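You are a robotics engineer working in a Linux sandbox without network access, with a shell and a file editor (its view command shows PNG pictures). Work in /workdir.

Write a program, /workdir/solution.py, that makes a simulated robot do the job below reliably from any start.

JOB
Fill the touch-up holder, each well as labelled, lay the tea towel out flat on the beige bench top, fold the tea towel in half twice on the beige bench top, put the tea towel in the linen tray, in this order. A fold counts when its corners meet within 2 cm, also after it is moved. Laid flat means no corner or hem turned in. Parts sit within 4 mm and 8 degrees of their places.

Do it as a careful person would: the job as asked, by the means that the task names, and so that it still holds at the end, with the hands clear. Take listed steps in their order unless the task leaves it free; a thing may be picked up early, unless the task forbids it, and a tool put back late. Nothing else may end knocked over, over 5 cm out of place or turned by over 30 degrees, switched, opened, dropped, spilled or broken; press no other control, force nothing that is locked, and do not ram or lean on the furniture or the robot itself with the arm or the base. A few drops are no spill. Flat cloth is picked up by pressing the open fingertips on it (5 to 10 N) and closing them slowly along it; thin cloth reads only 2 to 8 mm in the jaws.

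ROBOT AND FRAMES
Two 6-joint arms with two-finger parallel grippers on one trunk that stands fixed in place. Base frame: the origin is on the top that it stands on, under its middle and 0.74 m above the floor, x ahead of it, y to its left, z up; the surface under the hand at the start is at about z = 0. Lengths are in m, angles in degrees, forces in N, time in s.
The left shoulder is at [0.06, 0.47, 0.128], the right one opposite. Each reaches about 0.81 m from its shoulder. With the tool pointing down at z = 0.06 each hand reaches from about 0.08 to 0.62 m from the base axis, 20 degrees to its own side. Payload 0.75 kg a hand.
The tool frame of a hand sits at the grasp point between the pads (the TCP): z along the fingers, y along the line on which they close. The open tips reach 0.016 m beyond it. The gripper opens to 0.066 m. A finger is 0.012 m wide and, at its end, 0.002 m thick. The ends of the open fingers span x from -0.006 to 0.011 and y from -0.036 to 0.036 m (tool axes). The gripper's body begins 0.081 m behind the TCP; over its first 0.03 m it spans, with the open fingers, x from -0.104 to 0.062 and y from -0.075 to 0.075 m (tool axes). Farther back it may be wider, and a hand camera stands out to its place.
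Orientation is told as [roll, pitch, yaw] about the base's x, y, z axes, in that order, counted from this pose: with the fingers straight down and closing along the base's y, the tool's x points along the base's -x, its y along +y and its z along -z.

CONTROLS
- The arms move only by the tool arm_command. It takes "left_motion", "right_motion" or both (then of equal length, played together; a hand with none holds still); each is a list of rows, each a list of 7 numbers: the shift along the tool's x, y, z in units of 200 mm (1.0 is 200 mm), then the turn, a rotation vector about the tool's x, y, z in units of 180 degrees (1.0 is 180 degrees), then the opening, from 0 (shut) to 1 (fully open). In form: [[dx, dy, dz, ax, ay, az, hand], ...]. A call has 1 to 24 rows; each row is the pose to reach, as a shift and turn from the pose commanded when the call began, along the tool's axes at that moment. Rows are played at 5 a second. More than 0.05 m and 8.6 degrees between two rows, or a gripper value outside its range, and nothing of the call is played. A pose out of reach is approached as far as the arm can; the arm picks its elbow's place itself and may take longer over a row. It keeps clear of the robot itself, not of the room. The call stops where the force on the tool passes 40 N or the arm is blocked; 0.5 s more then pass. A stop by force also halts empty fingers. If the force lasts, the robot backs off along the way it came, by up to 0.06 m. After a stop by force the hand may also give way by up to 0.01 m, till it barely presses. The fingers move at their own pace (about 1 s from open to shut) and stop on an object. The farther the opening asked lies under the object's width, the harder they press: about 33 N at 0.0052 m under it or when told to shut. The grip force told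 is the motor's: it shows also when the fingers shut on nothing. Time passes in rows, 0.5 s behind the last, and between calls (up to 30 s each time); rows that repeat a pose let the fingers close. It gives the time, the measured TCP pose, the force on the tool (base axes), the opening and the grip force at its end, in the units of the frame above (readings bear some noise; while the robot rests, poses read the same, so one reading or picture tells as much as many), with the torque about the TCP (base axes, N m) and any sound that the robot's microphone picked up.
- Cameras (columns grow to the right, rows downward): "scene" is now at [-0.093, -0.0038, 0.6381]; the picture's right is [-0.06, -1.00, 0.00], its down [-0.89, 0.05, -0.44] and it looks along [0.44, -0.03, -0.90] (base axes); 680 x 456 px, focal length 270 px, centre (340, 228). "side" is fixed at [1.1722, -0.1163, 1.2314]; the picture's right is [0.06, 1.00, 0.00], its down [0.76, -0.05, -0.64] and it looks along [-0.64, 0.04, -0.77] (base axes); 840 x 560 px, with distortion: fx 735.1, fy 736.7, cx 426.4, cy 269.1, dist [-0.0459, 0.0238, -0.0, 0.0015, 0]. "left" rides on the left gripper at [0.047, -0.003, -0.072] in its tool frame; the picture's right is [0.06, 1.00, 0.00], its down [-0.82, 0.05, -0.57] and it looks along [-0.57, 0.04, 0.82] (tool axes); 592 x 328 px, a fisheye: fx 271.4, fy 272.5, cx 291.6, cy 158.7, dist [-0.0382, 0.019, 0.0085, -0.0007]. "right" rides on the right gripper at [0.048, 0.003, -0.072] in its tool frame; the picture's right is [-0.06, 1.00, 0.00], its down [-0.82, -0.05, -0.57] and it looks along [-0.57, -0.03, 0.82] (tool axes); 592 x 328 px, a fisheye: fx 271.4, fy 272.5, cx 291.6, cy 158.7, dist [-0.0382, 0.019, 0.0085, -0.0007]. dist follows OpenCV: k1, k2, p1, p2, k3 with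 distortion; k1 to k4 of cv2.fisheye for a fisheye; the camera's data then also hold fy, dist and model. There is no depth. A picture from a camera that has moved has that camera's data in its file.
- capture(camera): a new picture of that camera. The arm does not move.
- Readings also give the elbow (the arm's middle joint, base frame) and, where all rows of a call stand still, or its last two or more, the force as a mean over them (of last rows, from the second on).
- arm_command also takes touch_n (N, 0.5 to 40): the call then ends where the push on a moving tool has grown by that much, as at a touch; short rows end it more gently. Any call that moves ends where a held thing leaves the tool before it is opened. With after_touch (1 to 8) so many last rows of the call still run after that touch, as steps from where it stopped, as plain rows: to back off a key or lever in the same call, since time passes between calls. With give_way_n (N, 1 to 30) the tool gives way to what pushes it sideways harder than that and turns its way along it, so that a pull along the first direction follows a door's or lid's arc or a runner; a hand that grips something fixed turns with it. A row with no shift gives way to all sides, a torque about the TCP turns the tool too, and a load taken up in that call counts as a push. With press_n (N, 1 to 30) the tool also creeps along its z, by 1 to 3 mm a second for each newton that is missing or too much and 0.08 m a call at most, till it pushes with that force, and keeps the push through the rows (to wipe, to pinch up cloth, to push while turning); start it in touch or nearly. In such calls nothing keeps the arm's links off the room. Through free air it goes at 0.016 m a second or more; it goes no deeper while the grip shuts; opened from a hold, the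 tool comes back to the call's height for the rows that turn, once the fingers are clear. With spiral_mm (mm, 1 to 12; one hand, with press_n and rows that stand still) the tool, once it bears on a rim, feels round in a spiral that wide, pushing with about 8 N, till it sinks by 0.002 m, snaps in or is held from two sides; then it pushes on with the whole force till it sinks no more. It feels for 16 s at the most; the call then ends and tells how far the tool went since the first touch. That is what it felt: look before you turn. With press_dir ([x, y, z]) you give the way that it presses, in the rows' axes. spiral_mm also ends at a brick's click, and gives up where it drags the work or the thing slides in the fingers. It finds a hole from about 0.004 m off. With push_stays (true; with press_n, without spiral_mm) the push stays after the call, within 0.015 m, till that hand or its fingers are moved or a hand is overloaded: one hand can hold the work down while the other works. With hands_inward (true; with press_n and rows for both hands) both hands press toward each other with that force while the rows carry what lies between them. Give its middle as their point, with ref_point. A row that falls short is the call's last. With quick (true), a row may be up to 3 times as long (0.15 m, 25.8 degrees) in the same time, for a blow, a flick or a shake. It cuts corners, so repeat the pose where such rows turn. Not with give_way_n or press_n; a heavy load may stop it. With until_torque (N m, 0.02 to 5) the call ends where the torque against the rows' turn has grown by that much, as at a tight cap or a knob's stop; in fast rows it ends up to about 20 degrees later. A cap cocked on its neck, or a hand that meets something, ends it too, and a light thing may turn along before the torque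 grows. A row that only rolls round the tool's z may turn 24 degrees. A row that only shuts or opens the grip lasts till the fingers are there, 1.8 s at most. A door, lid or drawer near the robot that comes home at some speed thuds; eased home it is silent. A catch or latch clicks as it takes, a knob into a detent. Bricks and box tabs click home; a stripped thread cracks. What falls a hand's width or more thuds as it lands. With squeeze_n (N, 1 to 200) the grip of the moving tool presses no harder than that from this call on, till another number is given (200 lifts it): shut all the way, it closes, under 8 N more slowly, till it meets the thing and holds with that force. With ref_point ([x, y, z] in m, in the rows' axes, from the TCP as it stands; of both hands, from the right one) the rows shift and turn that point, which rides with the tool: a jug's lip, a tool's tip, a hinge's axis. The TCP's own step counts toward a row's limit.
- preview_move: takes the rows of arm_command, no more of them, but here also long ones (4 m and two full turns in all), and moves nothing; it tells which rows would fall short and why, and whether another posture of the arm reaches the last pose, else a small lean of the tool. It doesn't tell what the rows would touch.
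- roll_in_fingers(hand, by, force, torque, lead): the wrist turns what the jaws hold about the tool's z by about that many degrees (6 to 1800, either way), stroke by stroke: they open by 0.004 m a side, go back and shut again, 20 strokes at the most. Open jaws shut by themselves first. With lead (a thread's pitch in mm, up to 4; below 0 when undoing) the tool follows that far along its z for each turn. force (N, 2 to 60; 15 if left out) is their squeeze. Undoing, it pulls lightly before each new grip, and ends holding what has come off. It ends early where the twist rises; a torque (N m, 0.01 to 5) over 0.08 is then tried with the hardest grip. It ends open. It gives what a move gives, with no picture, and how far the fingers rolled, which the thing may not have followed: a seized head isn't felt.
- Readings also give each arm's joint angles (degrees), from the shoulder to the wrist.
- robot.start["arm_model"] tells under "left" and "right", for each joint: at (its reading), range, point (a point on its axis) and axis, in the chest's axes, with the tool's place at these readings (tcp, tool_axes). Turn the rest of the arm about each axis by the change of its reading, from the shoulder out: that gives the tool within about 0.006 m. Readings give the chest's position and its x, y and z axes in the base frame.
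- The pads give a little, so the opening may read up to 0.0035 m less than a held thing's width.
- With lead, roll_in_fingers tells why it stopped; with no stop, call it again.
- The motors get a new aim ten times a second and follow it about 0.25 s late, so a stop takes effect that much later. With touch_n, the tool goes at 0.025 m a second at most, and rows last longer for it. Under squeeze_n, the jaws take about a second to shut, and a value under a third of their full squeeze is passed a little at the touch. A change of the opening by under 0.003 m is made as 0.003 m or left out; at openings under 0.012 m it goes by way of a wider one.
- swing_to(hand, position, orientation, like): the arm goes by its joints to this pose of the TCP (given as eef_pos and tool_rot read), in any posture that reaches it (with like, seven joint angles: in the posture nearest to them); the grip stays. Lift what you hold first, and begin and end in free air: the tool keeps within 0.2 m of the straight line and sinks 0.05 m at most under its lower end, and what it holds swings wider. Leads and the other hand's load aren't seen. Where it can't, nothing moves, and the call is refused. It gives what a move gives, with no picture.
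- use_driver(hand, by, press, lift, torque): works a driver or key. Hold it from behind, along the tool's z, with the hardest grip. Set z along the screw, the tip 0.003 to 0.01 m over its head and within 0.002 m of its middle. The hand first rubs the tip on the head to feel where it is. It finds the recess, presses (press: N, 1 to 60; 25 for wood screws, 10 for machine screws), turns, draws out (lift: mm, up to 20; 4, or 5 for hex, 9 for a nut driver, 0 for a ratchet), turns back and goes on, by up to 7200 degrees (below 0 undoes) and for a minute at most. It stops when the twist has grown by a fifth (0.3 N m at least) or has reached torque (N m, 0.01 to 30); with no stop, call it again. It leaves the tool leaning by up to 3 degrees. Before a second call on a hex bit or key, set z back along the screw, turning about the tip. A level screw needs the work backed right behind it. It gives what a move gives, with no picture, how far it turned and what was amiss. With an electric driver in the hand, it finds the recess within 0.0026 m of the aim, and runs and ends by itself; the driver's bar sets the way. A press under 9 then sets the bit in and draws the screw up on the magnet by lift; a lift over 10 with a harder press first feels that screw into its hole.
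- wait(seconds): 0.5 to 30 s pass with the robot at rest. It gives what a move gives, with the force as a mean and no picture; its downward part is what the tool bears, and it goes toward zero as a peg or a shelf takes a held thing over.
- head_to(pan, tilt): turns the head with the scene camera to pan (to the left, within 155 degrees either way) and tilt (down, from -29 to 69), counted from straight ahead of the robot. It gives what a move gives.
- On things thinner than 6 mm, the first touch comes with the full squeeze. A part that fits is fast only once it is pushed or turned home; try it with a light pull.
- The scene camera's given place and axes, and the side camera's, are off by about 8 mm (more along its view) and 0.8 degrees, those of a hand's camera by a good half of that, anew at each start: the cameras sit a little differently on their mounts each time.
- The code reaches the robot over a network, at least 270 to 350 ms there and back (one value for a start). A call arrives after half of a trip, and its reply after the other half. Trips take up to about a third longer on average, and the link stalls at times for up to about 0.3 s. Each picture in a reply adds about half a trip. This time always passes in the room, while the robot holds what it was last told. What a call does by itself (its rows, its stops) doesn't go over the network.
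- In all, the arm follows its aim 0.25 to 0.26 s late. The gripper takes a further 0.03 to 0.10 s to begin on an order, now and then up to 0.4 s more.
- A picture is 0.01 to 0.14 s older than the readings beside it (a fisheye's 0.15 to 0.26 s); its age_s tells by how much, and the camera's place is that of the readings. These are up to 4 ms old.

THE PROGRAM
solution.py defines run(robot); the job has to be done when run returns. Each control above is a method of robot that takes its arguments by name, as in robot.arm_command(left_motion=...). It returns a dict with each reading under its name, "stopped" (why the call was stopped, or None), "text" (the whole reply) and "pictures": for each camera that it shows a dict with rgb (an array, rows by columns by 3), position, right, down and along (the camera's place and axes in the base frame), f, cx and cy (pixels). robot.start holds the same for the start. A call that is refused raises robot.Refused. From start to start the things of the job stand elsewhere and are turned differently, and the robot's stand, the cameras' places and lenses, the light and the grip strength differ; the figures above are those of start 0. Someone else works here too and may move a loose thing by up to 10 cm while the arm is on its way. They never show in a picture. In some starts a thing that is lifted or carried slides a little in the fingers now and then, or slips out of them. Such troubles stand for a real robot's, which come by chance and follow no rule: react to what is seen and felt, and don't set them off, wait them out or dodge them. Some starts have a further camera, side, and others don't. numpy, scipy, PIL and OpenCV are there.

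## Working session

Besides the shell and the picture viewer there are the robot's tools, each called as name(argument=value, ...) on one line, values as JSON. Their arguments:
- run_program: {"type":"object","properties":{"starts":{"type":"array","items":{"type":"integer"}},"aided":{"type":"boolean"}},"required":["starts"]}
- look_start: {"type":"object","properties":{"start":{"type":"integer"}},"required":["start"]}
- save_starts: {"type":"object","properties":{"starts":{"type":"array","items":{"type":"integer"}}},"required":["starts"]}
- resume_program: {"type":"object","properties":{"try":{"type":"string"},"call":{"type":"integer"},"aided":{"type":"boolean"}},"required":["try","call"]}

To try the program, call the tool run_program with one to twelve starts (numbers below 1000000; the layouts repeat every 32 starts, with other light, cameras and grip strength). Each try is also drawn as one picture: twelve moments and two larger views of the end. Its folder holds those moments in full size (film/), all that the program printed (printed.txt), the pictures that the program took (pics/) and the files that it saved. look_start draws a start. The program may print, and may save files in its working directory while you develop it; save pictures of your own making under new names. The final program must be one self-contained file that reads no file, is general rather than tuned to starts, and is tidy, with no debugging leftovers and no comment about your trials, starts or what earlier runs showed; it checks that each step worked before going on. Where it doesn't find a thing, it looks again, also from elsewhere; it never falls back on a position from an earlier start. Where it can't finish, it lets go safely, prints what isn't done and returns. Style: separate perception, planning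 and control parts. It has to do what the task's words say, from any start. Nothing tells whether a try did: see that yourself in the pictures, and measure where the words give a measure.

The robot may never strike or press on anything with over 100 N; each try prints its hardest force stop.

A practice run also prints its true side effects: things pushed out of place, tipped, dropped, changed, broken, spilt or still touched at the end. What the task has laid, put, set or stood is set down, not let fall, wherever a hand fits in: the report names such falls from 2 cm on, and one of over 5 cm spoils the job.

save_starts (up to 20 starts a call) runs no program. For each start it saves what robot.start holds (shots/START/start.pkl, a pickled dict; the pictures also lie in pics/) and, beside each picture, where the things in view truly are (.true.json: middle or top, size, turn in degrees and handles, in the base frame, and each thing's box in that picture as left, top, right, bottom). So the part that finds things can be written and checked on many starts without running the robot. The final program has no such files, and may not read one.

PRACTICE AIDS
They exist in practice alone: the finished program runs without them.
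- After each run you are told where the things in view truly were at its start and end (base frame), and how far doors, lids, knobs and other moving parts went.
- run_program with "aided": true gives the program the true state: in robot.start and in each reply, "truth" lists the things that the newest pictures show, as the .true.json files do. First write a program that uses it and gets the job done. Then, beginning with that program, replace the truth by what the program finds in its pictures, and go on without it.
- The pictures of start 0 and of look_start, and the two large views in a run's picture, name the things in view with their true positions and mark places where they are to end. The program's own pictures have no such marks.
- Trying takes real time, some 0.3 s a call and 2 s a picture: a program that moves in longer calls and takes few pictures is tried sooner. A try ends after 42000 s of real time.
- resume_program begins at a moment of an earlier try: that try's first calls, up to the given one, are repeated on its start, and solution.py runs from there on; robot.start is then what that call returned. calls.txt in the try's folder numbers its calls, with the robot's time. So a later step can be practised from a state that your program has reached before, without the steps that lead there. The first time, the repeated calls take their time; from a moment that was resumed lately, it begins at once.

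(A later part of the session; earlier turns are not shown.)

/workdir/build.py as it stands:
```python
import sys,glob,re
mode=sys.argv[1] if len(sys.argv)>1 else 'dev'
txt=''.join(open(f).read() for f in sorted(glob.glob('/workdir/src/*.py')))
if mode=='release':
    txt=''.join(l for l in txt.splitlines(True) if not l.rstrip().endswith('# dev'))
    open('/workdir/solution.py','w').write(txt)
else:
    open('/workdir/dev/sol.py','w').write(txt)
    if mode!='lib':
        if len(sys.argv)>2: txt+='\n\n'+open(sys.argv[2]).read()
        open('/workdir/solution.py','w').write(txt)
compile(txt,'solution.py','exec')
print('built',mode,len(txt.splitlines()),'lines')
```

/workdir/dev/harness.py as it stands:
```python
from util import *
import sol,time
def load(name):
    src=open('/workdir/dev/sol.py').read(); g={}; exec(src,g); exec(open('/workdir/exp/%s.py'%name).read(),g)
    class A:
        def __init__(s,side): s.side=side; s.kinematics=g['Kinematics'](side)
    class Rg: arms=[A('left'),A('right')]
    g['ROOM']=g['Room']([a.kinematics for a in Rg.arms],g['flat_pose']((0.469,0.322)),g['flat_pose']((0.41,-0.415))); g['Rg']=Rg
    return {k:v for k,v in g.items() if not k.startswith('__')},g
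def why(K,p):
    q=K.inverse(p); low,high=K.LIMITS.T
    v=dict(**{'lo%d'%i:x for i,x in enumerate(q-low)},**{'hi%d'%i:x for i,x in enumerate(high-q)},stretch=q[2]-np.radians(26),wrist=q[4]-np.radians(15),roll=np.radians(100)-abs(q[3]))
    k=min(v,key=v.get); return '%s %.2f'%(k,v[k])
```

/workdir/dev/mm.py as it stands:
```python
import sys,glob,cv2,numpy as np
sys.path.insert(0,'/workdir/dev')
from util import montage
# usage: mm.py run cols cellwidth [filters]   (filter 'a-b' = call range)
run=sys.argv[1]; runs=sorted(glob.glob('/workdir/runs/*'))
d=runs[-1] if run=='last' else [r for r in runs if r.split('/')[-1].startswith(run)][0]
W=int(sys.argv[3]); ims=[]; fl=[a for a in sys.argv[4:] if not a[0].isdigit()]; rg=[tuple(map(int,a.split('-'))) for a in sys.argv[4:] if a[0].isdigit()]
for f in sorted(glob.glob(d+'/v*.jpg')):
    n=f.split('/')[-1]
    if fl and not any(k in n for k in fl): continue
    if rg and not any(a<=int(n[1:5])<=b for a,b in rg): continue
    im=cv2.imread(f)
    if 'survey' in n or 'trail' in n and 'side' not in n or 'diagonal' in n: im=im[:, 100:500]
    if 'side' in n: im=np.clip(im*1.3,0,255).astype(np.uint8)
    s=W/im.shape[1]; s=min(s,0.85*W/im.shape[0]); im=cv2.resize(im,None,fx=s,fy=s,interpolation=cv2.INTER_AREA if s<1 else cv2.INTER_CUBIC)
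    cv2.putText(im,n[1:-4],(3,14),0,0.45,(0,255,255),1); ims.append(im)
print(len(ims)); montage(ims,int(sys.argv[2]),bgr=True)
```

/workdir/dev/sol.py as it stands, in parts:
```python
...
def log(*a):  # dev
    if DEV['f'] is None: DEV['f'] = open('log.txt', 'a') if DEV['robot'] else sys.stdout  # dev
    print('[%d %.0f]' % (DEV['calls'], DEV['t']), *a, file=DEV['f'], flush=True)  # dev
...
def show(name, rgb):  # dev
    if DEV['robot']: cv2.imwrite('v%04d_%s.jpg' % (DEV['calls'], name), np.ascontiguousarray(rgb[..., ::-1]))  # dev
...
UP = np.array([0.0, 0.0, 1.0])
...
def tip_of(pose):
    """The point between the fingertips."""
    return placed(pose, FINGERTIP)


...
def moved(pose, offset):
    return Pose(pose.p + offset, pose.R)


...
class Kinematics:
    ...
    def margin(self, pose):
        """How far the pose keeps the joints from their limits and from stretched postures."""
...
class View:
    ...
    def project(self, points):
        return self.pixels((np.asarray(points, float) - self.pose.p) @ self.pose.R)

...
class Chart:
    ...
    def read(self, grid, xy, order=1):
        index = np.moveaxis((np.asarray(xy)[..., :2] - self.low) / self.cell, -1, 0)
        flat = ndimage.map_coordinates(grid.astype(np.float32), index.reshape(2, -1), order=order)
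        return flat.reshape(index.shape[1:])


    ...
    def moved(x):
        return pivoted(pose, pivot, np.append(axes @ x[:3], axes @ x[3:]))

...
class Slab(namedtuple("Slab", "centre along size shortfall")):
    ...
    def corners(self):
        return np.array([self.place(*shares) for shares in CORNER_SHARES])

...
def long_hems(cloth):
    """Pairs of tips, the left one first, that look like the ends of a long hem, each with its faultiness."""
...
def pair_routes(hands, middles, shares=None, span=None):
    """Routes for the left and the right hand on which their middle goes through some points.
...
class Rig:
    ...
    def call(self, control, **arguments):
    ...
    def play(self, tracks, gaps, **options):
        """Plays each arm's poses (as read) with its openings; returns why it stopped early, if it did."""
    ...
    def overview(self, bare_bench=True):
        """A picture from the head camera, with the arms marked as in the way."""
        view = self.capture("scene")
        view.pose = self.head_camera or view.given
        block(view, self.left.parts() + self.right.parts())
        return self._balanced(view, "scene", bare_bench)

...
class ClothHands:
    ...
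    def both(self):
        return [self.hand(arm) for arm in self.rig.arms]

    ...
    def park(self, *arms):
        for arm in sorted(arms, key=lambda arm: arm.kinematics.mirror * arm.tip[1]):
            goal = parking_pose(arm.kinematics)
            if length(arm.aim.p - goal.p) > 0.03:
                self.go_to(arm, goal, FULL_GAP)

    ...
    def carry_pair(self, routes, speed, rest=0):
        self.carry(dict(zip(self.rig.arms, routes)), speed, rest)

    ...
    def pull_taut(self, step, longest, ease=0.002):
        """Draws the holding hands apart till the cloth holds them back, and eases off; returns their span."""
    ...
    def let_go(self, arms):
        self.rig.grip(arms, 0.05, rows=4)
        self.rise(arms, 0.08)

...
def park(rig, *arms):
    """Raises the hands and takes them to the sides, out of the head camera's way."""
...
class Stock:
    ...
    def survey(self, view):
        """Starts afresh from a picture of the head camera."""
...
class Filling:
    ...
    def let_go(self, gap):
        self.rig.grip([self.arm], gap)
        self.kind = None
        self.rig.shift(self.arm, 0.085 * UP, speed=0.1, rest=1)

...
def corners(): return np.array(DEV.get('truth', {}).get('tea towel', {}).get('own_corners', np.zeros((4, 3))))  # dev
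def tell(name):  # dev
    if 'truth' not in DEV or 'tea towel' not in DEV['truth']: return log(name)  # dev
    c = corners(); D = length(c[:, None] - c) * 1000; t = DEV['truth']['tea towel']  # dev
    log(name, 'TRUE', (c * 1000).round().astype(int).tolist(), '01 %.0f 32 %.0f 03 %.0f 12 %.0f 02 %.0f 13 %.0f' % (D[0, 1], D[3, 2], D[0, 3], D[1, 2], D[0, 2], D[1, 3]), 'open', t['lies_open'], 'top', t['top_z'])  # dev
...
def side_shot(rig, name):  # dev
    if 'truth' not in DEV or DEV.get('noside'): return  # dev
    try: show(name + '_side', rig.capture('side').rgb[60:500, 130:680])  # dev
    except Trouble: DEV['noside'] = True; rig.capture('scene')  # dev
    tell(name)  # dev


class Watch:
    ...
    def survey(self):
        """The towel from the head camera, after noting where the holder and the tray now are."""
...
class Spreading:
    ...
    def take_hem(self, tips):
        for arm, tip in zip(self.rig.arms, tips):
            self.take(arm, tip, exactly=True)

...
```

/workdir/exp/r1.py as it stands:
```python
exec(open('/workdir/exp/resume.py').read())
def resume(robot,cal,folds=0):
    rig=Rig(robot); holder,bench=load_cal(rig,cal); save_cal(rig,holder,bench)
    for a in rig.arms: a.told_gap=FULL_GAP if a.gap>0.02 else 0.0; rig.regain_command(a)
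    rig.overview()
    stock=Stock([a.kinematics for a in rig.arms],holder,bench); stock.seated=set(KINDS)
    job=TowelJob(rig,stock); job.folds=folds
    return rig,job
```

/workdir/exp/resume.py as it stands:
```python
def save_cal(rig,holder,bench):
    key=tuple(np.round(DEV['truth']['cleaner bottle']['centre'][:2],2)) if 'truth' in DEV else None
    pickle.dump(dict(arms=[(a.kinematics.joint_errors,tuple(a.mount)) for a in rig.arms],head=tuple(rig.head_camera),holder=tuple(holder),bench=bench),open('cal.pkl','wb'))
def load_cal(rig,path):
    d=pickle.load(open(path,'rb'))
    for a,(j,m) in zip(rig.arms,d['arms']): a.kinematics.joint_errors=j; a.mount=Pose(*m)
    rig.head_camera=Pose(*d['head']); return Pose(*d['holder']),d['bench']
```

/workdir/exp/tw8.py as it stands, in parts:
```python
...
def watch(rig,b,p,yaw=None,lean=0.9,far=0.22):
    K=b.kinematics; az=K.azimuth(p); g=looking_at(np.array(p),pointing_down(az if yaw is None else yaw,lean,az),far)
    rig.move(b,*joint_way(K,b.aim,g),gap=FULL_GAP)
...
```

```bash
cd /workdir; d=$(ls -d runs/* | tail -1); echo $d; grep -v "stopped in row 1 \|   lay \|   level\|  tray \[\|holder" $d/log.txt | cut -c1-230 | head -120; tail -5 $d/printed.txt; python3 dev/mm.py last 5 280
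```

```text
runs/054_start0
[4 690] STEP folds 0 TRUE [[160, -235, 1], [444, -228, 4], [447, 193, 1], [159, 196, 2]] 01 284 32 288 03 431 12 421 02 515 13 511 open 1.0 top 0.012
[4 690]   head size [440. 304.] shortfall 20 area 0.130 [ 0.302 -0.022] lane -0.038
[6 695]   corner 1 1 corner 3 off [1. 0.] z 2 angles 93 102
[6 695]   corner 1 -1 corner 2 off [-3. -0.] z 1 angles 110 125
[8 698]   corner -1 1 corner 0 off [-1.  0.] z 1 angles 110 124
[8 698]   corner -1 -1 corner 1 off [-2. -0.] z 4 angles 110 122
[8 698] inspect TRUE [[160, -235, 1], [444, -228, 4], [447, 193, 1], [159, 196, 2]] 01 284 32 288 03 431 12 421 02 515 13 511 open 1.0 top 0.012
[8 698]   short [ 4. 12. 14. 11.]
[11 706]   hems [(np.float64(0.017), 'corner 3 off [-4. -3.] z 2', 'corner 0 off [-5. -2.] z 1'), (np.float64(0.04), 'corner 2 off [-5. -3.] z 1', 'corner 1 off [-5. -0.] z 4')]
[13 712]   tip left [0.1598 0.1962] angle 94 corner 3 off [1. 0.] z 2 head corner 3 off [-4. -3.] z 2
[21 734]   TAKE left Pinch(inset=0.035, gap=0.05, press=6) gap 0.0025 lean 0
[23 739]   tip right [ 0.1478 -0.2172] angle 99 corner 0 off [-1. -2.] z 1 head corner 0 off [  6. -22.] z 1
[36 765]   TAKE right Pinch(inset=0.035, gap=0.05, press=6) gap 0.0025 lean 0
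[41 774]    pull [0.349 0.353 0.356] [16.9 23.5 29.8] 0.0025 0.0025
[42 774] hem TRUE [[495, -219, 305], [552, -226, 82], [515, 183, 95], [496, 150, 290]] 01 230 32 199 03 369 12 411 02 454 13 433 open 0.24 top 0.329
[45 782] laid TRUE [[169, -214, 17], [409, -242, 4], [406, 180, 1], [169, 161, 22]] 01 242 32 239 03 375 12 422 02 460 13 469 open 0.91 top 0.061
[50 796] STEP folds 0 TRUE [[121, -258, 1], [409, -250, 4], [403, 175, 1], [120, 163, 2]] 01 288 32 283 03 421 12 425 02 517 13 504 open 1.0 top 0.011
[50 796]   head size [441. 303.] shortfall 17 area 0.129 [ 0.2588 -0.0455] lane -0.038
[52 802]   corner 1 1 corner 3 off [ 0. -1.] z 2 angles 113 126
[52 802]   corner 1 -1 corner 2 off [-4.  1.] z 1 angles 109 124
[54 806]   corner -1 1 corner 0 off [-1. -1.] z 1 angles 114 133
[54 806]   corner -1 -1 corner 1 off [-3. -1.] z 4 angles 111 125
[54 806] inspect TRUE [[121, -258, 1], [409, -250, 4], [403, 175, 1], [120, 163, 2]] 01 288 32 283 03 421 12 425 02 517 13 504 open 1.0 top 0.011
[54 806]   short [13.  9.  8. 16.]
[57 814]   hems [(np.float64(0.03), 'corner 2 off [-5. -3.] z 1', 'corner 1 off [-7. -2.] z 4'), (np.float64(0.062), 'corner 3 off [-5. -3.] z 2', 'corner 0 off [-6. -3.] z 1')]
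[59 818]   tip left [0.4002 0.1762] angle 106 corner 2 off [-3.  1.] z 1 head corner 2 off [-5. -3.] z 1
[68 837]   TAKE left Pinch(inset=0.035, gap=0.05, press=6) gap 0.0025 lean 0
[70 840]   tip right [ 0.4198 -0.2245] angle 111 corner 1 off [-2.  1.] z 4 head corner 1 off [-20. -27.] z 4
[77 862]   TAKE right Pinch(inset=0.035, gap=0.05, press=6) gap 0.0027 lean 0
[83 872]    pull [0.345 0.353 0.36  0.366] [16.  17.8 20.8 25. ] 0.0032 0.0032
[84 872] hem TRUE [[94, -247, 87], [131, -224, 310], [131, 148, 311], [74, 164, 91]] 01 227 32 228 03 412 12 372 02 456 13 449 open 0.16 top 0.353
[87 880] laid TRUE [[200, -244, 1], [442, -221, 14], [436, 146, 28], [203, 176, 2]] 01 243 32 236 03 420 12 367 02 457 13 464 open 0.89 top 0.06
[92 891] STEP folds 0 TRUE [[196, -250, 1], [478, -254, 1], [492, 169, 1], [208, 174, 2]] 01 282 32 284 03 424 12 423 02 513 13 506 open 1.0 top 0.014
[92 891]   head size [441. 302.] shortfall 18 area 0.130 [ 0.3393 -0.042 ] lane -0.038
[94 896]   corner 1 1 corner 3 off [0. 0.] z 2 angles 112 127
[94 896]   corner 1 -1 corner 2 off [-3.  0.] z 1 angles 108 124
[96 900]   corner -1 1 corner 0 off [-2. -1.] z 1 angles 112 129
[96 900]   corner -1 -1 corner 1 off [-4. -0.] z 1 angles 111 126
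[96 900] inspect TRUE [[196, -250, 1], [478, -254, 1], [492, 169, 1], [208, 174, 2]] 01 282 32 284 03 424 12 423 02 513 13 506 open 1.0 top 0.014
[96 900]   short [ 9. 15. 11. 15.]
[99 908]   hems [(np.float64(0.033), 'corner 3 off [-6. -4.] z 2', 'corner 0 off [-6. -1.] z 1'), (np.float64(0.074), 'corner 2 off [-4. -5.] z 1', 'corner 1 off [-5.  1.] z 1')]
[101 914]   tip left [0.2078 0.1742] angle 108 corner 3 off [-0.  0.] z 2 head corner 3 off [-6. -4.] z 2
[109 930]   TAKE left Pinch(inset=0.035, gap=0.05, press=6) gap 0.0024 lean 0
[111 935]   tip right [ 0.1866 -0.2403] angle 109 corner 0 off [-1. -2.] z 1 head corner 0 off [  2. -13.] z 1
[124 963]   TAKE right Pinch(inset=0.035, gap=0.05, press=6) gap 0.0027 lean 0
[129 972]    pull [0.346 0.35  0.353] [19.  24.9 31.7] 0.0024 0.0025
[130 972] hem TRUE [[495, -217, 307], [500, -254, 90], [526, 171, 74], [487, 145, 284]] 01 220 32 215 03 363 12 426 02 454 13 444 open 0.22 top 0.327
[133 980] laid TRUE [[169, -212, 16], [405, -243, 1], [410, 179, 1], [159, 158, 22]] 01 238 32 253 03 370 12 422 02 460 13 471 open 0.91 top 0.055
[138 994] STEP folds 0 TRUE [[113, -219, 1], [398, -239, 1], [416, 188, 1], [136, 193, 2]] 01 286 32 280 03 413 12 427 02 507 13 505 open 0.98 top 0.014
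[138 994]   head size [442. 301.] shortfall 20 area 0.129 [ 0.2603 -0.024 ] lane -0.038
[140 1000]   corner 1 1 corner 3 off [-1. -0.] z 2 angles 111 123
[140 1000]   corner 1 -1 corner 2 off [-4.  0.] z 1 angles 107 124
[142 1004]   corner -1 1 corner 0 off [-1.  0.] z 1 angles 112 128
[142 1004]   corner -1 -1 corner 1 off [-4. -1.] z 1 angles 110 125
[142 1004] inspect TRUE [[113, -219, 1], [398, -239, 1], [416, 188, 1], [136, 193, 2]] 01 286 32 280 03 413 12 427 02 507 13 505 open 0.98 top 0.014
[142 1004]   short [23. 12.  6. 18.]
[145 1012]   hems [(np.float64(0.031), 'corner 2 off [-5. -3.] z 1', 'corner 1 off [-7.  0.] z 1'), (np.float64(0.077), 'corner 3 off [-5. -3.] z 2', 'corner 0 off [-7.  2.] z 1')]
[147 1018]   tip left [0.4147 0.1867] angle 106 corner 2 off [-1. -1.] z 1 head corner 2 off [-5. -3.] z 1
[156 1047]   TAKE left Pinch(inset=0.035, gap=0.05, press=6) gap 0.0025 lean 0
[158 1050]   tip right [ 0.407  -0.2165] angle 104 corner 1 off [-3. -0.] z 1 head corner 1 off [-19. -23.] z 1
[167 1078]   TAKE right Pinch(inset=0.035, gap=0.05, press=6) gap 0.0027 lean 0
[173 1088]    pull [0.341 0.35  0.358 0.363] [13.9 15.  17.8 22.9] 0.0027 0.0027
[174 1088] hem TRUE [[99, -240, 83], [130, -223, 310], [131, 145, 314], [94, 181, 93]] 01 230 32 227 03 421 12 368 02 450 13 460 open 0.17 top 0.343
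[177 1096] laid TRUE [[193, -233, 1], [442, -221, 17], [438, 145, 32], [203, 187, 3]] 01 250 32 240 03 420 12 366 02 452 13 473 open 0.9 top 0.06
[182 1108] STEP folds 0 TRUE [[193, -234, 1], [478, -239, 1], [490, 177, 1], [204, 187, 3]] 01 285 32 286 03 421 12 416 02 507 13 507 open 0.97 top 0.012
[182 1108]   head size [441. 303.] shortfall 17 area 0.129 [ 0.3363 -0.0291] lane -0.038
[184 1113]   corner 1 1 corner 3 off [0. 0.] z 3 angles 111 125
[184 1113]   corner 1 -1 corner 2 off [-4.  1.] z 1 angles 105 116
[186 1117]   corner -1 1 corner 0 off [-2.  0.] z 1 angles 109 127
[186 1117]   corner -1 -1 corner 1 off [-4. -0.] z 1 angles 113 125
[186 1117] inspect TRUE [[193, -234, 1], [478, -239, 1], [490, 177, 1], [204, 187, 3]] 01 285 32 286 03 421 12 416 02 507 13 507 open 0.97 top 0.012
[186 1117]   short [13. 12. 18. 13.]
[189 1125]   hems [(np.float64(0.035), 'corner 3 off [-6. -3.] z 3', 'corner 0 off [-6. -1.] z 1'), (np.float64(0.072), 'corner 2 off [-6. -1.] z 1', 'corner 1 off [-6. -1.] z 1'), (np.float64(0.125), 'corner 2 off [-6. -1.] z 1',
[191 1129]   tip right [ 0.1908 -0.2362] angle 104 corner 0 off [-2. -2.] z 1 head corner 0 off [-6. -1.] z 1
[197 1147]   TAKE right Pinch(inset=0.024, gap=0.038, press=6) gap 0.0022 lean 0
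[199 1152]   hang 0.500 true 0.451 [0.2568 0.0153 0.5181]
[200 1152] hang TRUE [[266, -9, 501], [336, 3, 297], [287, 72, 67], [294, 16, 145]] 01 216 32 96 03 358 12 245 02 442 13 158 open 0.09 top 0.537
[203 1159] trail TRUE [[257, -304, 222], [291, -213, 1], [267, 76, 1], [267, -82, 1]] 01 241 32 158 03 313 12 290 02 440 13 133 open 0.28 top 0.223
[205 1164]   tip left [0.2662 0.0777] angle 101 corner 2 off [-1.  2.] z 1 head corner 2 off [-6. -4.] z 1
[211 1176]   TAKE left Pinch(inset=0.024, gap=0.038, press=6) gap 0.0024 lean 0
[226 1198]    pull [0.382 0.388 0.398 0.408 0.418 0.428 0.438 0.447 0.458 0.468 0.477 0.487 0.497 0.506] [ 8.4 12.9 12.8 13.2 12.9 12.7 13.3 13.7 12.9 13.3 14.2 13.8 14.3 15. ] 0.0022 0.0024
[227 1198] taut TRUE [[374, -318, 331], [366, -125, 121], [369, 243, 339], [369, 51, 125]] 01 285 32 288 03 423 12 428 02 561 13 176 open 0.16 top 0.339
[232 1211] diagonal TRUE [[185, -211, 1], [321, -59, 1], [202, 249, 53], [372, 95, 1]] 01 204 32 235 03 359 12 334 02 463 13 162 open 0.47 top 0.053
[232 1211] [('corner 0 off [-47.  75.] z 1', np.float64(0.365)), ('corner 0 off [-1. 16.] z 1', np.float64(0.42)), ('corner 1 off [ -5. -45.] z 1', np.float64(0.349)), ('corner 1 off [19. 28.] z 1', np.float64(0.292)), ('corner 3 
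[234 1215]   tip right [ 0.3163 -0.0993] angle 147 corner 1 off [ -5. -40.] z 1 head corner 1 off [ -5. -45.] z 1
[244 1245]   TAKE right Pinch(inset=0.035, gap=0.05, press=6) gap 0.0025 lean 0
[256 1263]    pull [0.309 0.316 0.326 0.337 0.347 0.357 0.366 0.375 0.383 0.389] [12.5 15.4 15.3 14.6 14.6 14.7 15.5 16.3 18.8 22.3] 0.0022 0.0025
[257 1263] hem TRUE [[107, -314, 154], [155, -212, 301], [139, 180, 334], [102, 86, 84]] 01 185 32 270 03 406 12 394 02 527 13 372 open 0.22 top 0.344
[260 1270] laid TRUE [[243, -304, 12], [469, -210, 6], [448, 179, 47], [235, 82, 1]] 01 245 32 239 03 386 12 392 02 526 13 374 open 0.81 top 0.053
[265 1282] STEP folds 0 TRUE [[245, -306, 13], [470, -203, 1], [482, 130, 3], [236, 82, 1]] 01 248 32 251 03 388 12 333 02 496 13 369 open 0.87 top 0.033
[265 1282]   head size [429. 297.] shortfall 52 area 0.115 [ 0.3531 -0.0793] lane -0.038
[266 1282]   hems [(np.float64(0.032), 'corner 3 off [14. 41.] z 1', 'corner 0 off [-2. -2.] z 13'), (np.float64(0.093), 'corner 3 off [-38. -27.] z 1', 'corner 0 off [-2. -2.] z 13')]
[268 1291]   tip left [0.2548 0.1248] angle 137 corner 3 off [19. 43.] z 1 head corner 3 off [14. 41.] z 1
[282 1330]   TAKE left Pinch(inset=0.035, gap=0.05, press=6) gap 0.0024 lean 0
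[284 1334]   tip right [ 0.231  -0.2965] angle 92 corner 0 off [-3.  2.] z 7 head corner 0 off [  9. -10.] z 7
[295 1356]   TAKE right Pinch(inset=0.035, gap=0.05, press=6) gap 0.0022 lean 10
[300 1365]    pull [0.351 0.356 0.36 ] [19.2 23.6 29.2] 0.0024 0.0022
[301 1365] hem TRUE [[486, -226, 296], [466, -198, 65], [511, 211, 129], [457, 134, 263]] 01 234 32 164 03 363 12 416 02 468 13 387 open 0.22 top 0.326
[304 1372] laid TRUE [[162, -224, 19], [348, -168, 1], [362, 207, 9], [122, 134, 11]] 01 195 32 251 03 360 12 375 02 475 13 377 open 0.84 top 0.057
[309 1386] STEP folds 0 TRUE [[102, -214, 1], [339, -163, 1], [366, 220, 8], [131, 145, 1]] 01 242 32 247 03 360 12 384 02 508 13 372 open 0.93 top 0.028
[309 1386]   head size [438. 301.] shortfall 58 area 0.121 [ 0.2328 -0.0065] lane -0.038
[310 1386]   hems [(np.float64(0.084), 'corner 3 off [54. 60.] z 1', 'corner 0 off [-8.  1.] z 1'), (np.float64(0.131), 'corner 3 off [-48.  -2.] z 1', 'corner 0 off [-8.  1.] z 1')]
[312 1392]   tip left [0.1893 0.2051] angle 152 corner 3 off [58. 60.] z 1 head corner 3 off [54. 60.] z 1
[322 1412]   TAKE left Pinch(inset=0.035, gap=0.05, press=6) gap 0.0024 lean 0
[324 1417]   tip right [ 0.1038 -0.2085] angle 104 corner 0 off [-1. -3.] z 3 head corner 0 off [-11.  -7.] z 3
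[332 1436]   TAKE right Pinch(inset=0.035, gap=0.05, press=6) gap 0.0025 lean 0
[338 1446]    pull [0.351 0.359 0.365 0.371] [15.6 17.5 21.  24.6] 0.0024 0.0025
[339 1446] hem TRUE [[498, -226, 307], [515, -165, 101], [534, 224, 197], [460, 131, 221]] 01 216 32 121 03 369 12 401 02 465 13 324 open 0.26 top 0.326
[342 1454] laid TRUE [[172, -229, 33], [343, -128, 1], [301, 236, 8], [194, 121, 1]] 01 201 32 157 03 352 12 366 02 483 13 290 open 0.72 top 0.06
[347 1467] STEP folds 0 TRUE [[134, -266, 5], [343, -128, 1], [281, 228, 8], [177, 104, 1]] 01 250 32 162 03 373 12 361 02 515 13 285 open 0.82 top 0.031
[347 1467]   head size [449. 294.] shortfall 108 area 0.106 [ 0.2012 -0.0235] lane -0.038
[348 1467]   hems [(np.float64(0.052), 'corner 2 off [-3. -1.] z 8', 'corner 1 off [  5. -48.] z 1'), (np.float64(0.072), 'corner 3 off [-61.  51.] z 1', 'corner 0 off [-4. -3.] z 5'), (np.float64(0.09), 'corner 3 off [-6. 83.] z 
[350 1473]   tip left [0.2806 0.2269] angle 102 corner 2 off [-0. -1.] z 8 head corner 2 off [-3. -1.] z 8
[363 1501]   TAKE left Pinch(inset=0.035, gap=0.05, press=6) gap 0.0025 lean 0
[365 1504]   tip right [ 0.3524 -0.171 ] angle 158 corner 1 off [  6. -39.] z 1 head corner 1 off [  2. -44.] z 1
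[378 1532]   TAKE right Pinch(inset=0.035, gap=0.05, press=6) gap 0.0025 lean 0
[384 1542]    pull [0.337 0.343 0.351 0.358] [14.2 18.  20.7 23.6] 0.0025 0.0025
[385 1542] hem TRUE [[115, -287, 143], [148, -200, 285], [130, 142, 304], [119, 111, 81]] 01 170 32 225 03 403 12 343 02 458 13 373 open 0.24 top 0.34
[388 1550] laid TRUE [[242, -286, 8], [451, -190, 1], [437, 141, 20], [240, 101, 1]] 01 230 32 202 03 387 12 332 02 470 13 359 open 0.84 top 0.055
END the towel is not laid flat and folded
66
```

```bash
cd /workdir && python3 dev/mm.py 054 5 280 side survey diagonal 195-392
```

```text
15
```

View /workdir/tmp/a.png

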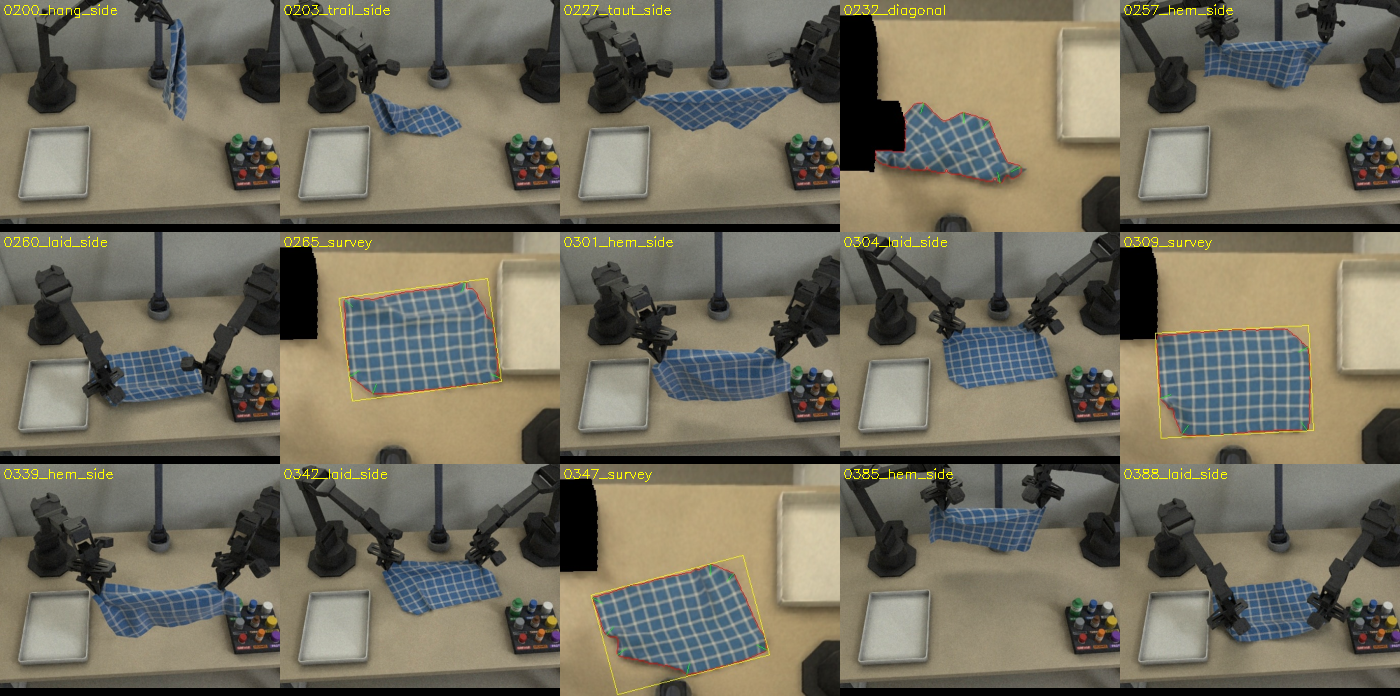

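```bash
cd /workdir && cat > exp/e37.py <<'E'
exec(open('/workdir/exp/r1.py').read())
def shake(rig,offsets,name,**opt):
    arms=rig.arms; offsets=list(offsets)+[np.zeros(3)]*2
    st=rig.play({a:[moved(a.command,np.array(o,float)) for o in offsets] for a in arms},{a:[0.0]*len(offsets) for a in arms},**opt)
    log('shake',name,st,[a.gap for a in arms]); side_shot(rig,name+'a'); rig.call('wait',seconds=2); side_shot(rig,name+'b')
def run(robot):
    rig,job=resume(robot,'/workdir/runs/016_start0/cal.pkl'); job.watch.survey() if False else None
    hands=job.hands; side_shot(rig,'begin')
    mid=np.mean([tip_of(a.aim) for a in rig.arms],0)
    hands.carry_pair(pair_routes(hands.both(),[[0.30,mid[1],0.38]]),speed=0.1,rest=5); side_shot(rig,'moved')
    X=np.array([1.,0,0])
    shake(rig,[0.045*k*X for k in (1,0,-1,0)*3],'slow')
    shake(rig,[0.06*k*X for k in (1,-1)*3],'fast',quick=True)
    shake(rig,[0.07*k*X for k in (1,1,-1,-1)*3],'big',quick=True)
    shake(rig,[0.06*k*UP for k in (1,-1)*3],'vert',quick=True)
E
python3 build.py dev exp/e37.py; sed -n '626,630p' runs/054_start0/calls.txt
```

```text
built dev 2902 lines
626 1261.6 s arm_command
627 1262.9 s arm_command
628 1263.2 s capture
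629 1268.5 s arm_command
630 1270.2 s arm_command
```

resume_program(try="runs/054_start0", call=628, aided=true)

```text
start 0: the program ran to its end; ended at 1295 s after 22 calls; force stops 0; side effects: tk towel is still touched; picture: runs/055_start0/film.png
truly, at the start (base frame, m): cleaner bottle middle [0.035, 0.133, 0.053], turned -175.0 degrees; swab tube middle [0.122, 0.154, 0.043], turned -133.0 degrees; cavity paint pot middle [0.221, 0.215, 0.03], turned 92.0 degrees; primer pot middle [0.304, 0.379, 0.03], turned -76.0 degrees; thinner bottle middle [0.389, 0.181, 0.04], turned 47.0 degrees; polish jar middle [0.181, 0.385, 0.028], turned 116.0 degrees; grease pot middle [0.268, 0.461, 0.028], turned -78.0 degrees; brush tube middle [0.024, 0.278, 0.043], turned 170.0 degrees; sanding paste pot middle [0.326, 0.313, 0.028], turned -26.0 degrees; tea towel middle [0.434, -0.061, 0.021], its own corners [[0.446, -0.108, 0.002], [0.314, -0.132, 0.01], [0.495, 0.01, 0.03], [0.559, -0.116, 0.001]], 22% lying open; beige bench top top [0.26, -0.02, 0.0], turned 90.0 degrees; tray top [0.41, -0.415, 0.004], turned 90.0 degrees; touch-up holder middle [0.475, 0.32, 0.016], turned 90.0 degrees; linen tray middle [0.41, -0.415, 0.015], turned 90.0 degrees
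truly, at the end (base frame, m): cleaner bottle middle [0.403, 0.261, 0.059], turned -161.0 degrees; swab tube middle [0.402, 0.322, 0.049], turned -78.0 degrees; cavity paint pot middle [0.402, 0.383, 0.036], turned 136.0 degrees; primer pot middle [0.464, 0.262, 0.036], turned -83.0 degrees; thinner bottle middle [0.463, 0.321, 0.046], turned 38.0 degrees; polish jar middle [0.465, 0.382, 0.034], turned 139.0 degrees; grease pot middle [0.525, 0.261, 0.034], turned -100.0 degrees; brush tube middle [0.526, 0.321, 0.049], turned -106.0 degrees; sanding paste pot middle [0.526, 0.382, 0.034], turned -5.0 degrees; tea towel middle [0.357, -0.073, 0.291], its own corners [[0.36, -0.309, 0.197], [0.416, -0.21, 0.353], [0.364, 0.178, 0.385], [0.334, 0.093, 0.132]], 22% lying open; beige bench top top [0.26, -0.02, 0.0], turned 90.0 degrees; tray top [0.41, -0.415, 0.004], turned 90.0 degrees; touch-up holder middle [0.469, 0.322, 0.016], turned 90.0 degrees; linen tray middle [0.41, -0.415, 0.015], turned 90.0 degrees
```

```bash
cd /workdir; d=$(ls -d runs/* | tail -1); echo $d; cat $d/log.txt | cut -c1-230 | head -120; tail -5 $d/printed.txt; python3 dev/mm.py last 4 350
```

```text
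runs/055_start0
[4 1266] begin TRUE [[107, -314, 154], [156, -213, 301], [139, 178, 333], [102, 86, 81]] 01 185 32 271 03 407 12 393 02 525 13 375 open 0.22 top 0.342
[6 1271] moved TRUE [[272, -309, 197], [332, -211, 354], [308, 178, 387], [270, 93, 135]] 01 195 32 269 03 407 12 391 02 524 13 380 open 0.22 top 0.391
[7 1275] shake slow None [0.0022, 0.0025]
[8 1275] slowa TRUE [[227, -305, 200], [334, -212, 354], [309, 178, 387], [249, 100, 139]] 01 209 32 267 03 410 12 392 02 524 13 388 open 0.33 top 0.391
[10 1279] slowb TRUE [[280, -310, 197], [334, -212, 354], [309, 178, 388], [281, 94, 134]] 01 193 32 269 03 409 12 392 02 525 13 381 open 0.21 top 0.391
[11 1280]    SHORT left hand out of reach, approached as far as the arm can row 1 (row 1: joint 5 at its end (1 is at the shoulder); short by 0.009 m and 0.0 degrees)
[11 1280] shake fast left hand out of reach, approached as far as the arm can [0.0022, 0.0025]
[12 1280] fasta TRUE [[334, -312, 197], [391, -211, 354], [360, 177, 386], [325, 92, 132]] 01 195 32 270 03 409 12 391 02 525 13 381 open 0.22 top 0.391
[14 1284] fastb TRUE [[339, -310, 198], [392, -212, 354], [360, 177, 386], [330, 95, 132]] 01 192 32 269 03 410 12 392 02 522 13 384 open 0.22 top 0.391
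[15 1286]    SHORT left hand out of reach, approached as far as the arm can row 1 (row 1: joint 5 at its end (1 is at the shoulder); short by 0.066 m and 0.0 degrees)
[15 1286] shake big left hand out of reach, approached as far as the arm can [0.0022, 0.0025]
[16 1286] biga TRUE [[361, -311, 197], [415, -210, 353], [364, 178, 385], [333, 91, 131]] 01 194 32 270 03 408 12 393 02 524 13 383 open 0.22 top 0.39
[18 1289] bigb TRUE [[360, -309, 197], [415, -210, 353], [364, 178, 385], [334, 93, 132]] 01 193 32 269 03 408 12 393 02 522 13 384 open 0.23 top 0.39
[19 1291]    SHORT left hand out of reach, approached as far as the arm can row 1 (row 1: joint 5 at its end (1 is at the shoulder); short by 0.059 m and 0.0 degrees)
[19 1291] shake vert left hand out of reach, approached as far as the arm can [0.0022, 0.0025]
[20 1291] verta TRUE [[360, -309, 197], [416, -210, 353], [364, 178, 385], [334, 93, 132]] 01 193 32 269 03 408 12 393 02 522 13 384 open 0.23 top 0.39
[22 1294] vertb TRUE [[360, -309, 197], [416, -210, 353], [364, 178, 385], [334, 93, 132]] 01 193 32 269 03 408 12 393 02 522 13 384 open 0.22 top 0.39
10
```

```bash
cd /workdir && cat > exp/e38.py <<'E'
exec(open('/workdir/exp/r1.py').read())
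def hshot(rig,name):
    v=rig.overview(bare_bench=False); c=corners(); uv=v.project(c); lo=np.clip(uv.min(0)-30,0,None).astype(int); hi=(uv.max(0)+30).astype(int)
    im=cv2.resize(v.rgb[lo[1]:hi[1],lo[0]:hi[0]],None,fx=3,fy=3,interpolation=cv2.INTER_CUBIC)
    for p in uv: cv2.circle(im,tuple(int(x) for x in (p-lo+.5)*3),3,(255,0,255),1)
    show(name,im); tell(name)
def shake(rig,hands,offsets,name,**opt):
    arms=rig.arms; offsets=list(offsets)+[np.zeros(3)]*2
    st=rig.play({a:[moved(a.command,np.array(o,float)) for o in offsets] for a in arms},{a:[0.0]*len(offsets) for a in arms},**opt)
    log('shake',name,st,[a.gap for a in arms]); hshot(rig,name+'a'); rig.call('wait',seconds=2); hshot(rig,name+'b')
def run(robot):
    rig,job=resume(robot,'/workdir/runs/016_start0/cal.pkl'); hands,sp,w=job.hands,job.spreading,job.watch
    cloth=w.survey(); middle=cloth.points.mean(0)
    h=min([h for h in long_hems(cloth) if h[1].p[0]>middle[0]],key=lambda h:h[0]); sp.take_hem(h[1:])
    hands.carry_pair(pair_routes(hands.both(),[[0.38,-0.04,0.1],[0.3,-0.04,0.25],[0.26,-0.04,0.32]],[.3,.7,1]),speed=0.1,rest=5); hands.pull_taut(0.005,0.42,0.006)
    hshot(rig,'hang'); log([a.kinematics.margin(a.aim) for a in rig.arms])
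    X=np.array([1.,0,0])
    shake(rig,hands,[0.06*k*X for k in (1,-1)*3],'fast',quick=True)
    shake(rig,hands,[0.07*k*X for k in (1,1,-1,-1)*3],'big',quick=True)
    shake(rig,hands,[0.06*k*UP for k in (1,-1)*3],'vert',quick=True)
    hands.carry_pair(pair_routes(hands.both(),[[0.125,-0.04,0.32]]),speed=0.1,rest=5)
    for x,z in ((0.125,0.285),(0.19,0.262),(0.26,0.24),(0.33,0.16),(0.40,0.07),(0.46,0.04)):
        hands.carry_pair(pair_routes(hands.both(),[[x,-0.04,z]]),speed=0.1); hshot(rig,'lay')
    hands.let_go(rig.arms); hands.park(*rig.arms); hshot(rig,'end')
E
python3 build.py dev exp/e38.py; sed -n '434,438p' runs/053_start0/calls.txt
```

```text
built dev 2911 lines
434 831.1 s arm_command
435 835.0 s arm_command
436 835.3 s capture
437 835.9 s capture
438 841.8 s arm_command
```

resume_program(try="runs/053_start0", call=436, aided=true)

```text
start 0: the program ran to its end; ended at 951 s after 67 calls; force stops 0; side effects: none; picture: runs/056_start0/film.png
truly, at the start (base frame, m): cleaner bottle middle [0.035, 0.133, 0.053], turned -175.0 degrees; swab tube middle [0.122, 0.154, 0.043], turned -133.0 degrees; cavity paint pot middle [0.221, 0.215, 0.03], turned 92.0 degrees; primer pot middle [0.304, 0.379, 0.03], turned -76.0 degrees; thinner bottle middle [0.389, 0.181, 0.04], turned 47.0 degrees; polish jar middle [0.181, 0.385, 0.028], turned 116.0 degrees; grease pot middle [0.268, 0.461, 0.028], turned -78.0 degrees; brush tube middle [0.024, 0.278, 0.043], turned 170.0 degrees; sanding paste pot middle [0.326, 0.313, 0.028], turned -26.0 degrees; tea towel middle [0.434, -0.061, 0.021], its own corners [[0.446, -0.108, 0.002], [0.314, -0.132, 0.01], [0.495, 0.01, 0.03], [0.559, -0.116, 0.001]], 22% lying open; beige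 bench top top [0.26, -0.02, 0.0], turned 90.0 degrees; tray top [0.41, -0.415, 0.004], turned 90.0 degrees; touch-up holder middle [0.475, 0.32, 0.016], turned 90.0 degrees; linen tray middle [0.41, -0.415, 0.015], turned 90.0 degrees
truly, at the end (base frame, m): cleaner bottle middle [0.403, 0.261, 0.059], turned -161.0 degrees; swab tube middle [0.402, 0.322, 0.049], turned -78.0 degrees; cavity paint pot middle [0.402, 0.383, 0.036], turned 136.0 degrees; primer pot middle [0.464, 0.262, 0.036], turned -83.0 degrees; thinner bottle middle [0.463, 0.321, 0.046], turned 38.0 degrees; polish jar middle [0.465, 0.382, 0.034], turned 139.0 degrees; grease pot middle [0.525, 0.261, 0.034], turned -100.0 degrees; brush tube middle [0.526, 0.321, 0.049], turned -106.0 degrees; sanding paste pot middle [0.526, 0.382, 0.034], turned -5.0 degrees; tea towel middle [0.387, -0.045, 0.003], its own corners [[0.487, -0.244, 0.001], [0.256, -0.263, 0.001], [0.239, 0.165, 0.003], [0.482, 0.15, 0.001]], 92% lying open; beige bench top top [0.26, -0.02, 0.0], turned 90.0 degrees; tray top [0.41, -0.415, 0.004], turned 90.0 degrees; linen tray middle [0.41, -0.415, 0.015], turned 90.0 degrees; touch-up holder middle [0.469, 0.322, 0.016], turned 90.0 degrees; steel parts dish middle [0.12, 0.81, 0.191], turned 90.0 degrees
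```

```bash
cd /workdir; d=$(ls -d runs/* | tail -1); echo $d; grep -v "stopped in row 1 \|   lay \|   level\|  tray \[\|holder" $d/log.txt | cut -c1-230 | head -120; tail -5 $d/printed.txt; python3 dev/mm.py last 4 350 hang fast big vert lay end
```

```text
runs/056_start0
[6 843]   tip left [0.4042 0.1652] angle 107 corner 3 off [-3.  0.] z 1 head corner 3 off [-5. -5.] z 1
[19 868]   TAKE left Pinch(inset=0.035, gap=0.05, press=6) gap 0.0022 lean 0
[21 870]   tip right [ 0.44   -0.2398] angle 104 corner 0 off [-3.  1.] z 3 head corner 0 off [-13. -14.] z 3
[29 890]   TAKE right Pinch(inset=0.035, gap=0.05, press=6) gap 0.0025 lean 0
[34 901]    pull [0.341 0.347 0.351] [15.7 19.8 25.4] 0.0022 0.0027
[35 901] hang TRUE [[268, -217, 294], [253, -249, 93], [242, 162, 51], [276, 143, 288]] 01 204 32 240 03 360 12 413 02 451 13 438 open 0.18 top 0.324
[35 901] [np.float64(0.19933998691085364), np.float64(0.270964162215114)]
[36 904] shake fast None [0.0022, 0.0022]
[37 904] fasta TRUE [[270, -216, 300], [262, -245, 97], [267, 162, 58], [271, 145, 293]] 01 205 32 236 03 361 12 409 02 449 13 437 open 0.15 top 0.329
[39 907] fastb TRUE [[271, -216, 300], [240, -251, 97], [233, 161, 56], [271, 145, 293]] 01 208 32 241 03 361 12 414 02 451 13 443 open 0.17 top 0.33
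[40 912] shake big None [0.0022, 0.0022]
[41 912] biga TRUE [[266, -219, 297], [168, -235, 100], [257, 161, 58], [270, 139, 293]] 01 221 32 236 03 358 12 408 02 449 13 433 open 0.2 top 0.331
[43 916] bigb TRUE [[267, -219, 298], [214, -250, 92], [246, 162, 58], [270, 138, 293]] 01 215 32 237 03 357 12 415 02 451 13 441 open 0.16 top 0.331
[44 917]    SHORT left hand out of reach, approached as far as the arm can row 1 (row 1: joint 5 at its end (1 is at the shoulder); short by 0.019 m and 0.0 degrees)
[44 917] shake vert left hand out of reach, approached as far as the arm can [0.0022, 0.0022]
[45 917] verta TRUE [[269, -219, 358], [213, -258, 154], [237, 149, 99], [272, 138, 334]] 01 215 32 238 03 358 12 411 02 451 13 439 open 0.17 top 0.386
[47 921] vertb TRUE [[270, -219, 358], [214, -257, 154], [238, 149, 99], [272, 138, 334]] 01 215 32 238 03 358 12 410 02 451 13 438 open 0.16 top 0.386
[50 926] lay TRUE [[142, -213, 269], [93, -244, 63], [116, 171, 34], [146, 143, 270]] 01 214 32 240 03 356 12 417 02 451 13 442 open 0.16 top 0.308
[52 928] lay TRUE [[203, -214, 253], [159, -245, 48], [157, 170, 24], [205, 145, 259]] 01 212 32 241 03 359 12 416 02 449 13 446 open 0.18 top 0.298
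[54 930] lay TRUE [[270, -215, 228], [231, -245, 23], [227, 170, 3], [272, 145, 233]] 01 211 32 236 03 360 12 416 02 448 13 445 open 0.18 top 0.272
[56 933] lay TRUE [[342, -215, 152], [257, -257, 1], [231, 166, 3], [343, 142, 157]] 01 178 32 192 03 357 12 424 02 424 13 437 open 0.39 top 0.196
[58 936] lay TRUE [[409, -215, 57], [258, -259, 1], [234, 165, 3], [411, 143, 64]] 01 167 32 189 03 358 12 425 02 422 13 435 open 0.63 top 0.103
[60 938] lay TRUE [[470, -215, 27], [259, -261, 1], [236, 165, 3], [471, 142, 33]] 01 218 32 238 03 357 12 427 02 447 13 456 open 0.82 top 0.072
[67 951] end TRUE [[487, -244, 1], [256, -263, 1], [239, 165, 3], [482, 150, 1]] 01 232 32 243 03 394 12 428 02 478 13 471 open 0.92 top 0.028
14
```

View /workdir/tmp/a.png

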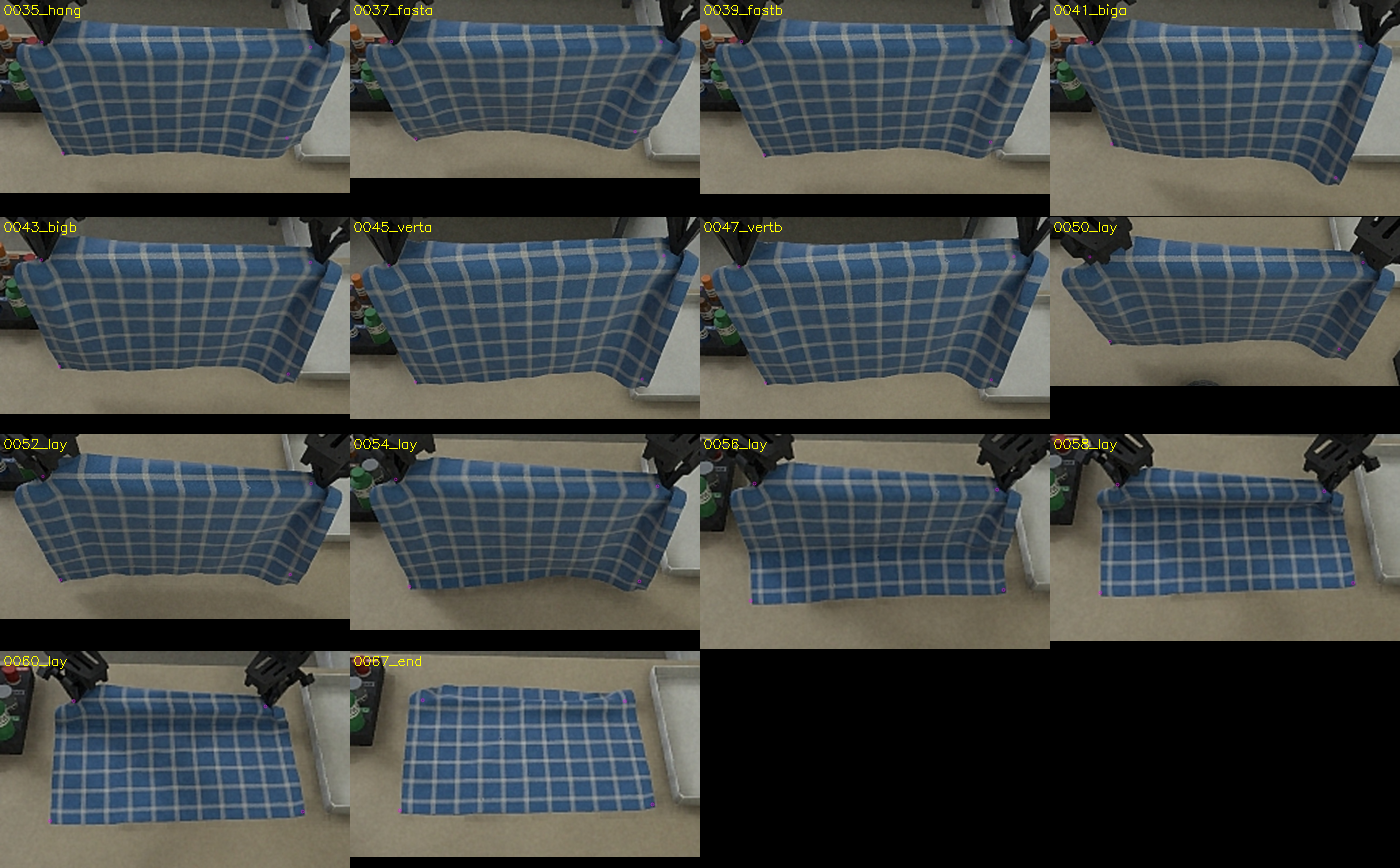

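```bash
cd /workdir && grep -n "def blue_tint" -A12 src/20_see_base.py; ls runs/054_start0/pics | tail -8; cat runs/054_start0/pics/$(ls runs/054_start0/pics | grep left.json | tail -1) | head -c 700; echo; grep -n "def find_bench\|bench\[" src/*.py | head; grep -n "def parking_pose" -A6 src/30_plan.py; cat dev/t43.py | head -40; python3 -c "
import pickle; print(pickle.load(open('/workdir/runs/016_start0/cal.pkl','rb'))['bench'])"
```

```text
118:def blue_tint(colours):
119-    """How blue pixels are, and how far that blue tends from cyan (0) to violet (1)."""
120-    r, g, b = np.moveaxis(chromaticity(colours), -1, 0)
121-    return b - r, (b - g) / np.maximum(b - r, 0.02)
122-
123-
124-def largest_patch(mask):
125-    labels, count = ndimage.label(mask)
126-    if count == 0:
127-        return np.zeros(mask.shape, bool)
128-    return labels == np.bincount(labels[labels > 0]).argmax()
129-
130-
776_left.json
776_left.png
791_right.json
791_right.png
811_side.json
811_side.png
815_side.json
815_side.png
{"position": [0.2177, 0.2581, 0.1785], "right": [0.4834, 0.8748, 0.0315], "down": [0.7019, -0.4089, 0.5832], "along": [0.5231, -0.2598, -0.8117], "f": 271.4, "cx": 291.6, "cy": 158.7, "fy": 272.5, "dist": [-0.0382, 0.019, 0.0085, -0.0007], "model": "fisheye", "age_s": 0.23}
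src/20_see_base.py:131:def find_bench(view):
src/23_see_towel.py:158:    over_bench = view.on_level(view.project(at(chart.places, TRAY_HEIGHT)), 0.0)[..., 0] < bench[0] - 0.01
12:def parking_pose(kinematics):
13-    return Pose(np.array([0.31, kinematics.shoulder[1] * 1.03, 0.25]), pointing_down(0.0))
14-
15-
16-def looking_at(point, R, distance):
17-    """The tool pose from which the hand camera sees a point ahead of the fingertips."""
18-    return Pose(point - R @ (CAMERA_PLACE + distance * CLEAR_SIGHT), R)
from harness import *
KL,KR=Kinematics('left'),Kinematics('right'); Ks=[KL,KR]
for cx,cy in itertools.product((0.26,0.21),(-0.02,-0.07,-0.12)):
    room=Room(Ks,flat_pose((cx+0.215,cy+0.34)),flat_pose((cx+0.15,cy-0.395))); lane=room.lane
    print('== cx',cx,'cy',cy,'lane %.3f'%lane); t0=time.time()
    for x,dy,ang in ((0.30,0,0),(0.32,0.02,4),(0.32,-0.02,-4),(0.33,0.03,0)):
        u=direction(np.pi/2+np.radians(ang)); c=np.array([x,lane+dy])
        p=plan_fold(Ks,room,FIRST_FOLD,np.array([c+0.2175*u,c-0.2175*u]))
        if p is None: print(' f1 NONE',x,dy,ang,'%.1fs'%(time.time()-t0))
        t0=time.time()
    goal=place_for_second_fold(room)
    for dx,dy,ang in ((0,0,0),(0.02,0.02,6),(-0.02,-0.02,-6),(0.02,-0.02,-6),(-0.02,0.02,6)):
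        c=goal.p[:2]+[dx,dy]; u=direction(np.pi/2+np.radians(ang))
        p=plan_fold(Ks,room,SECOND_FOLD,np.array([c+0.071*u,c-0.071*u]))
        if p is None: print(' f2 NONE',dx,dy,ang,'%.1fs'%(time.time()-t0))
        t0=time.time()
[0.608 0.556]
```

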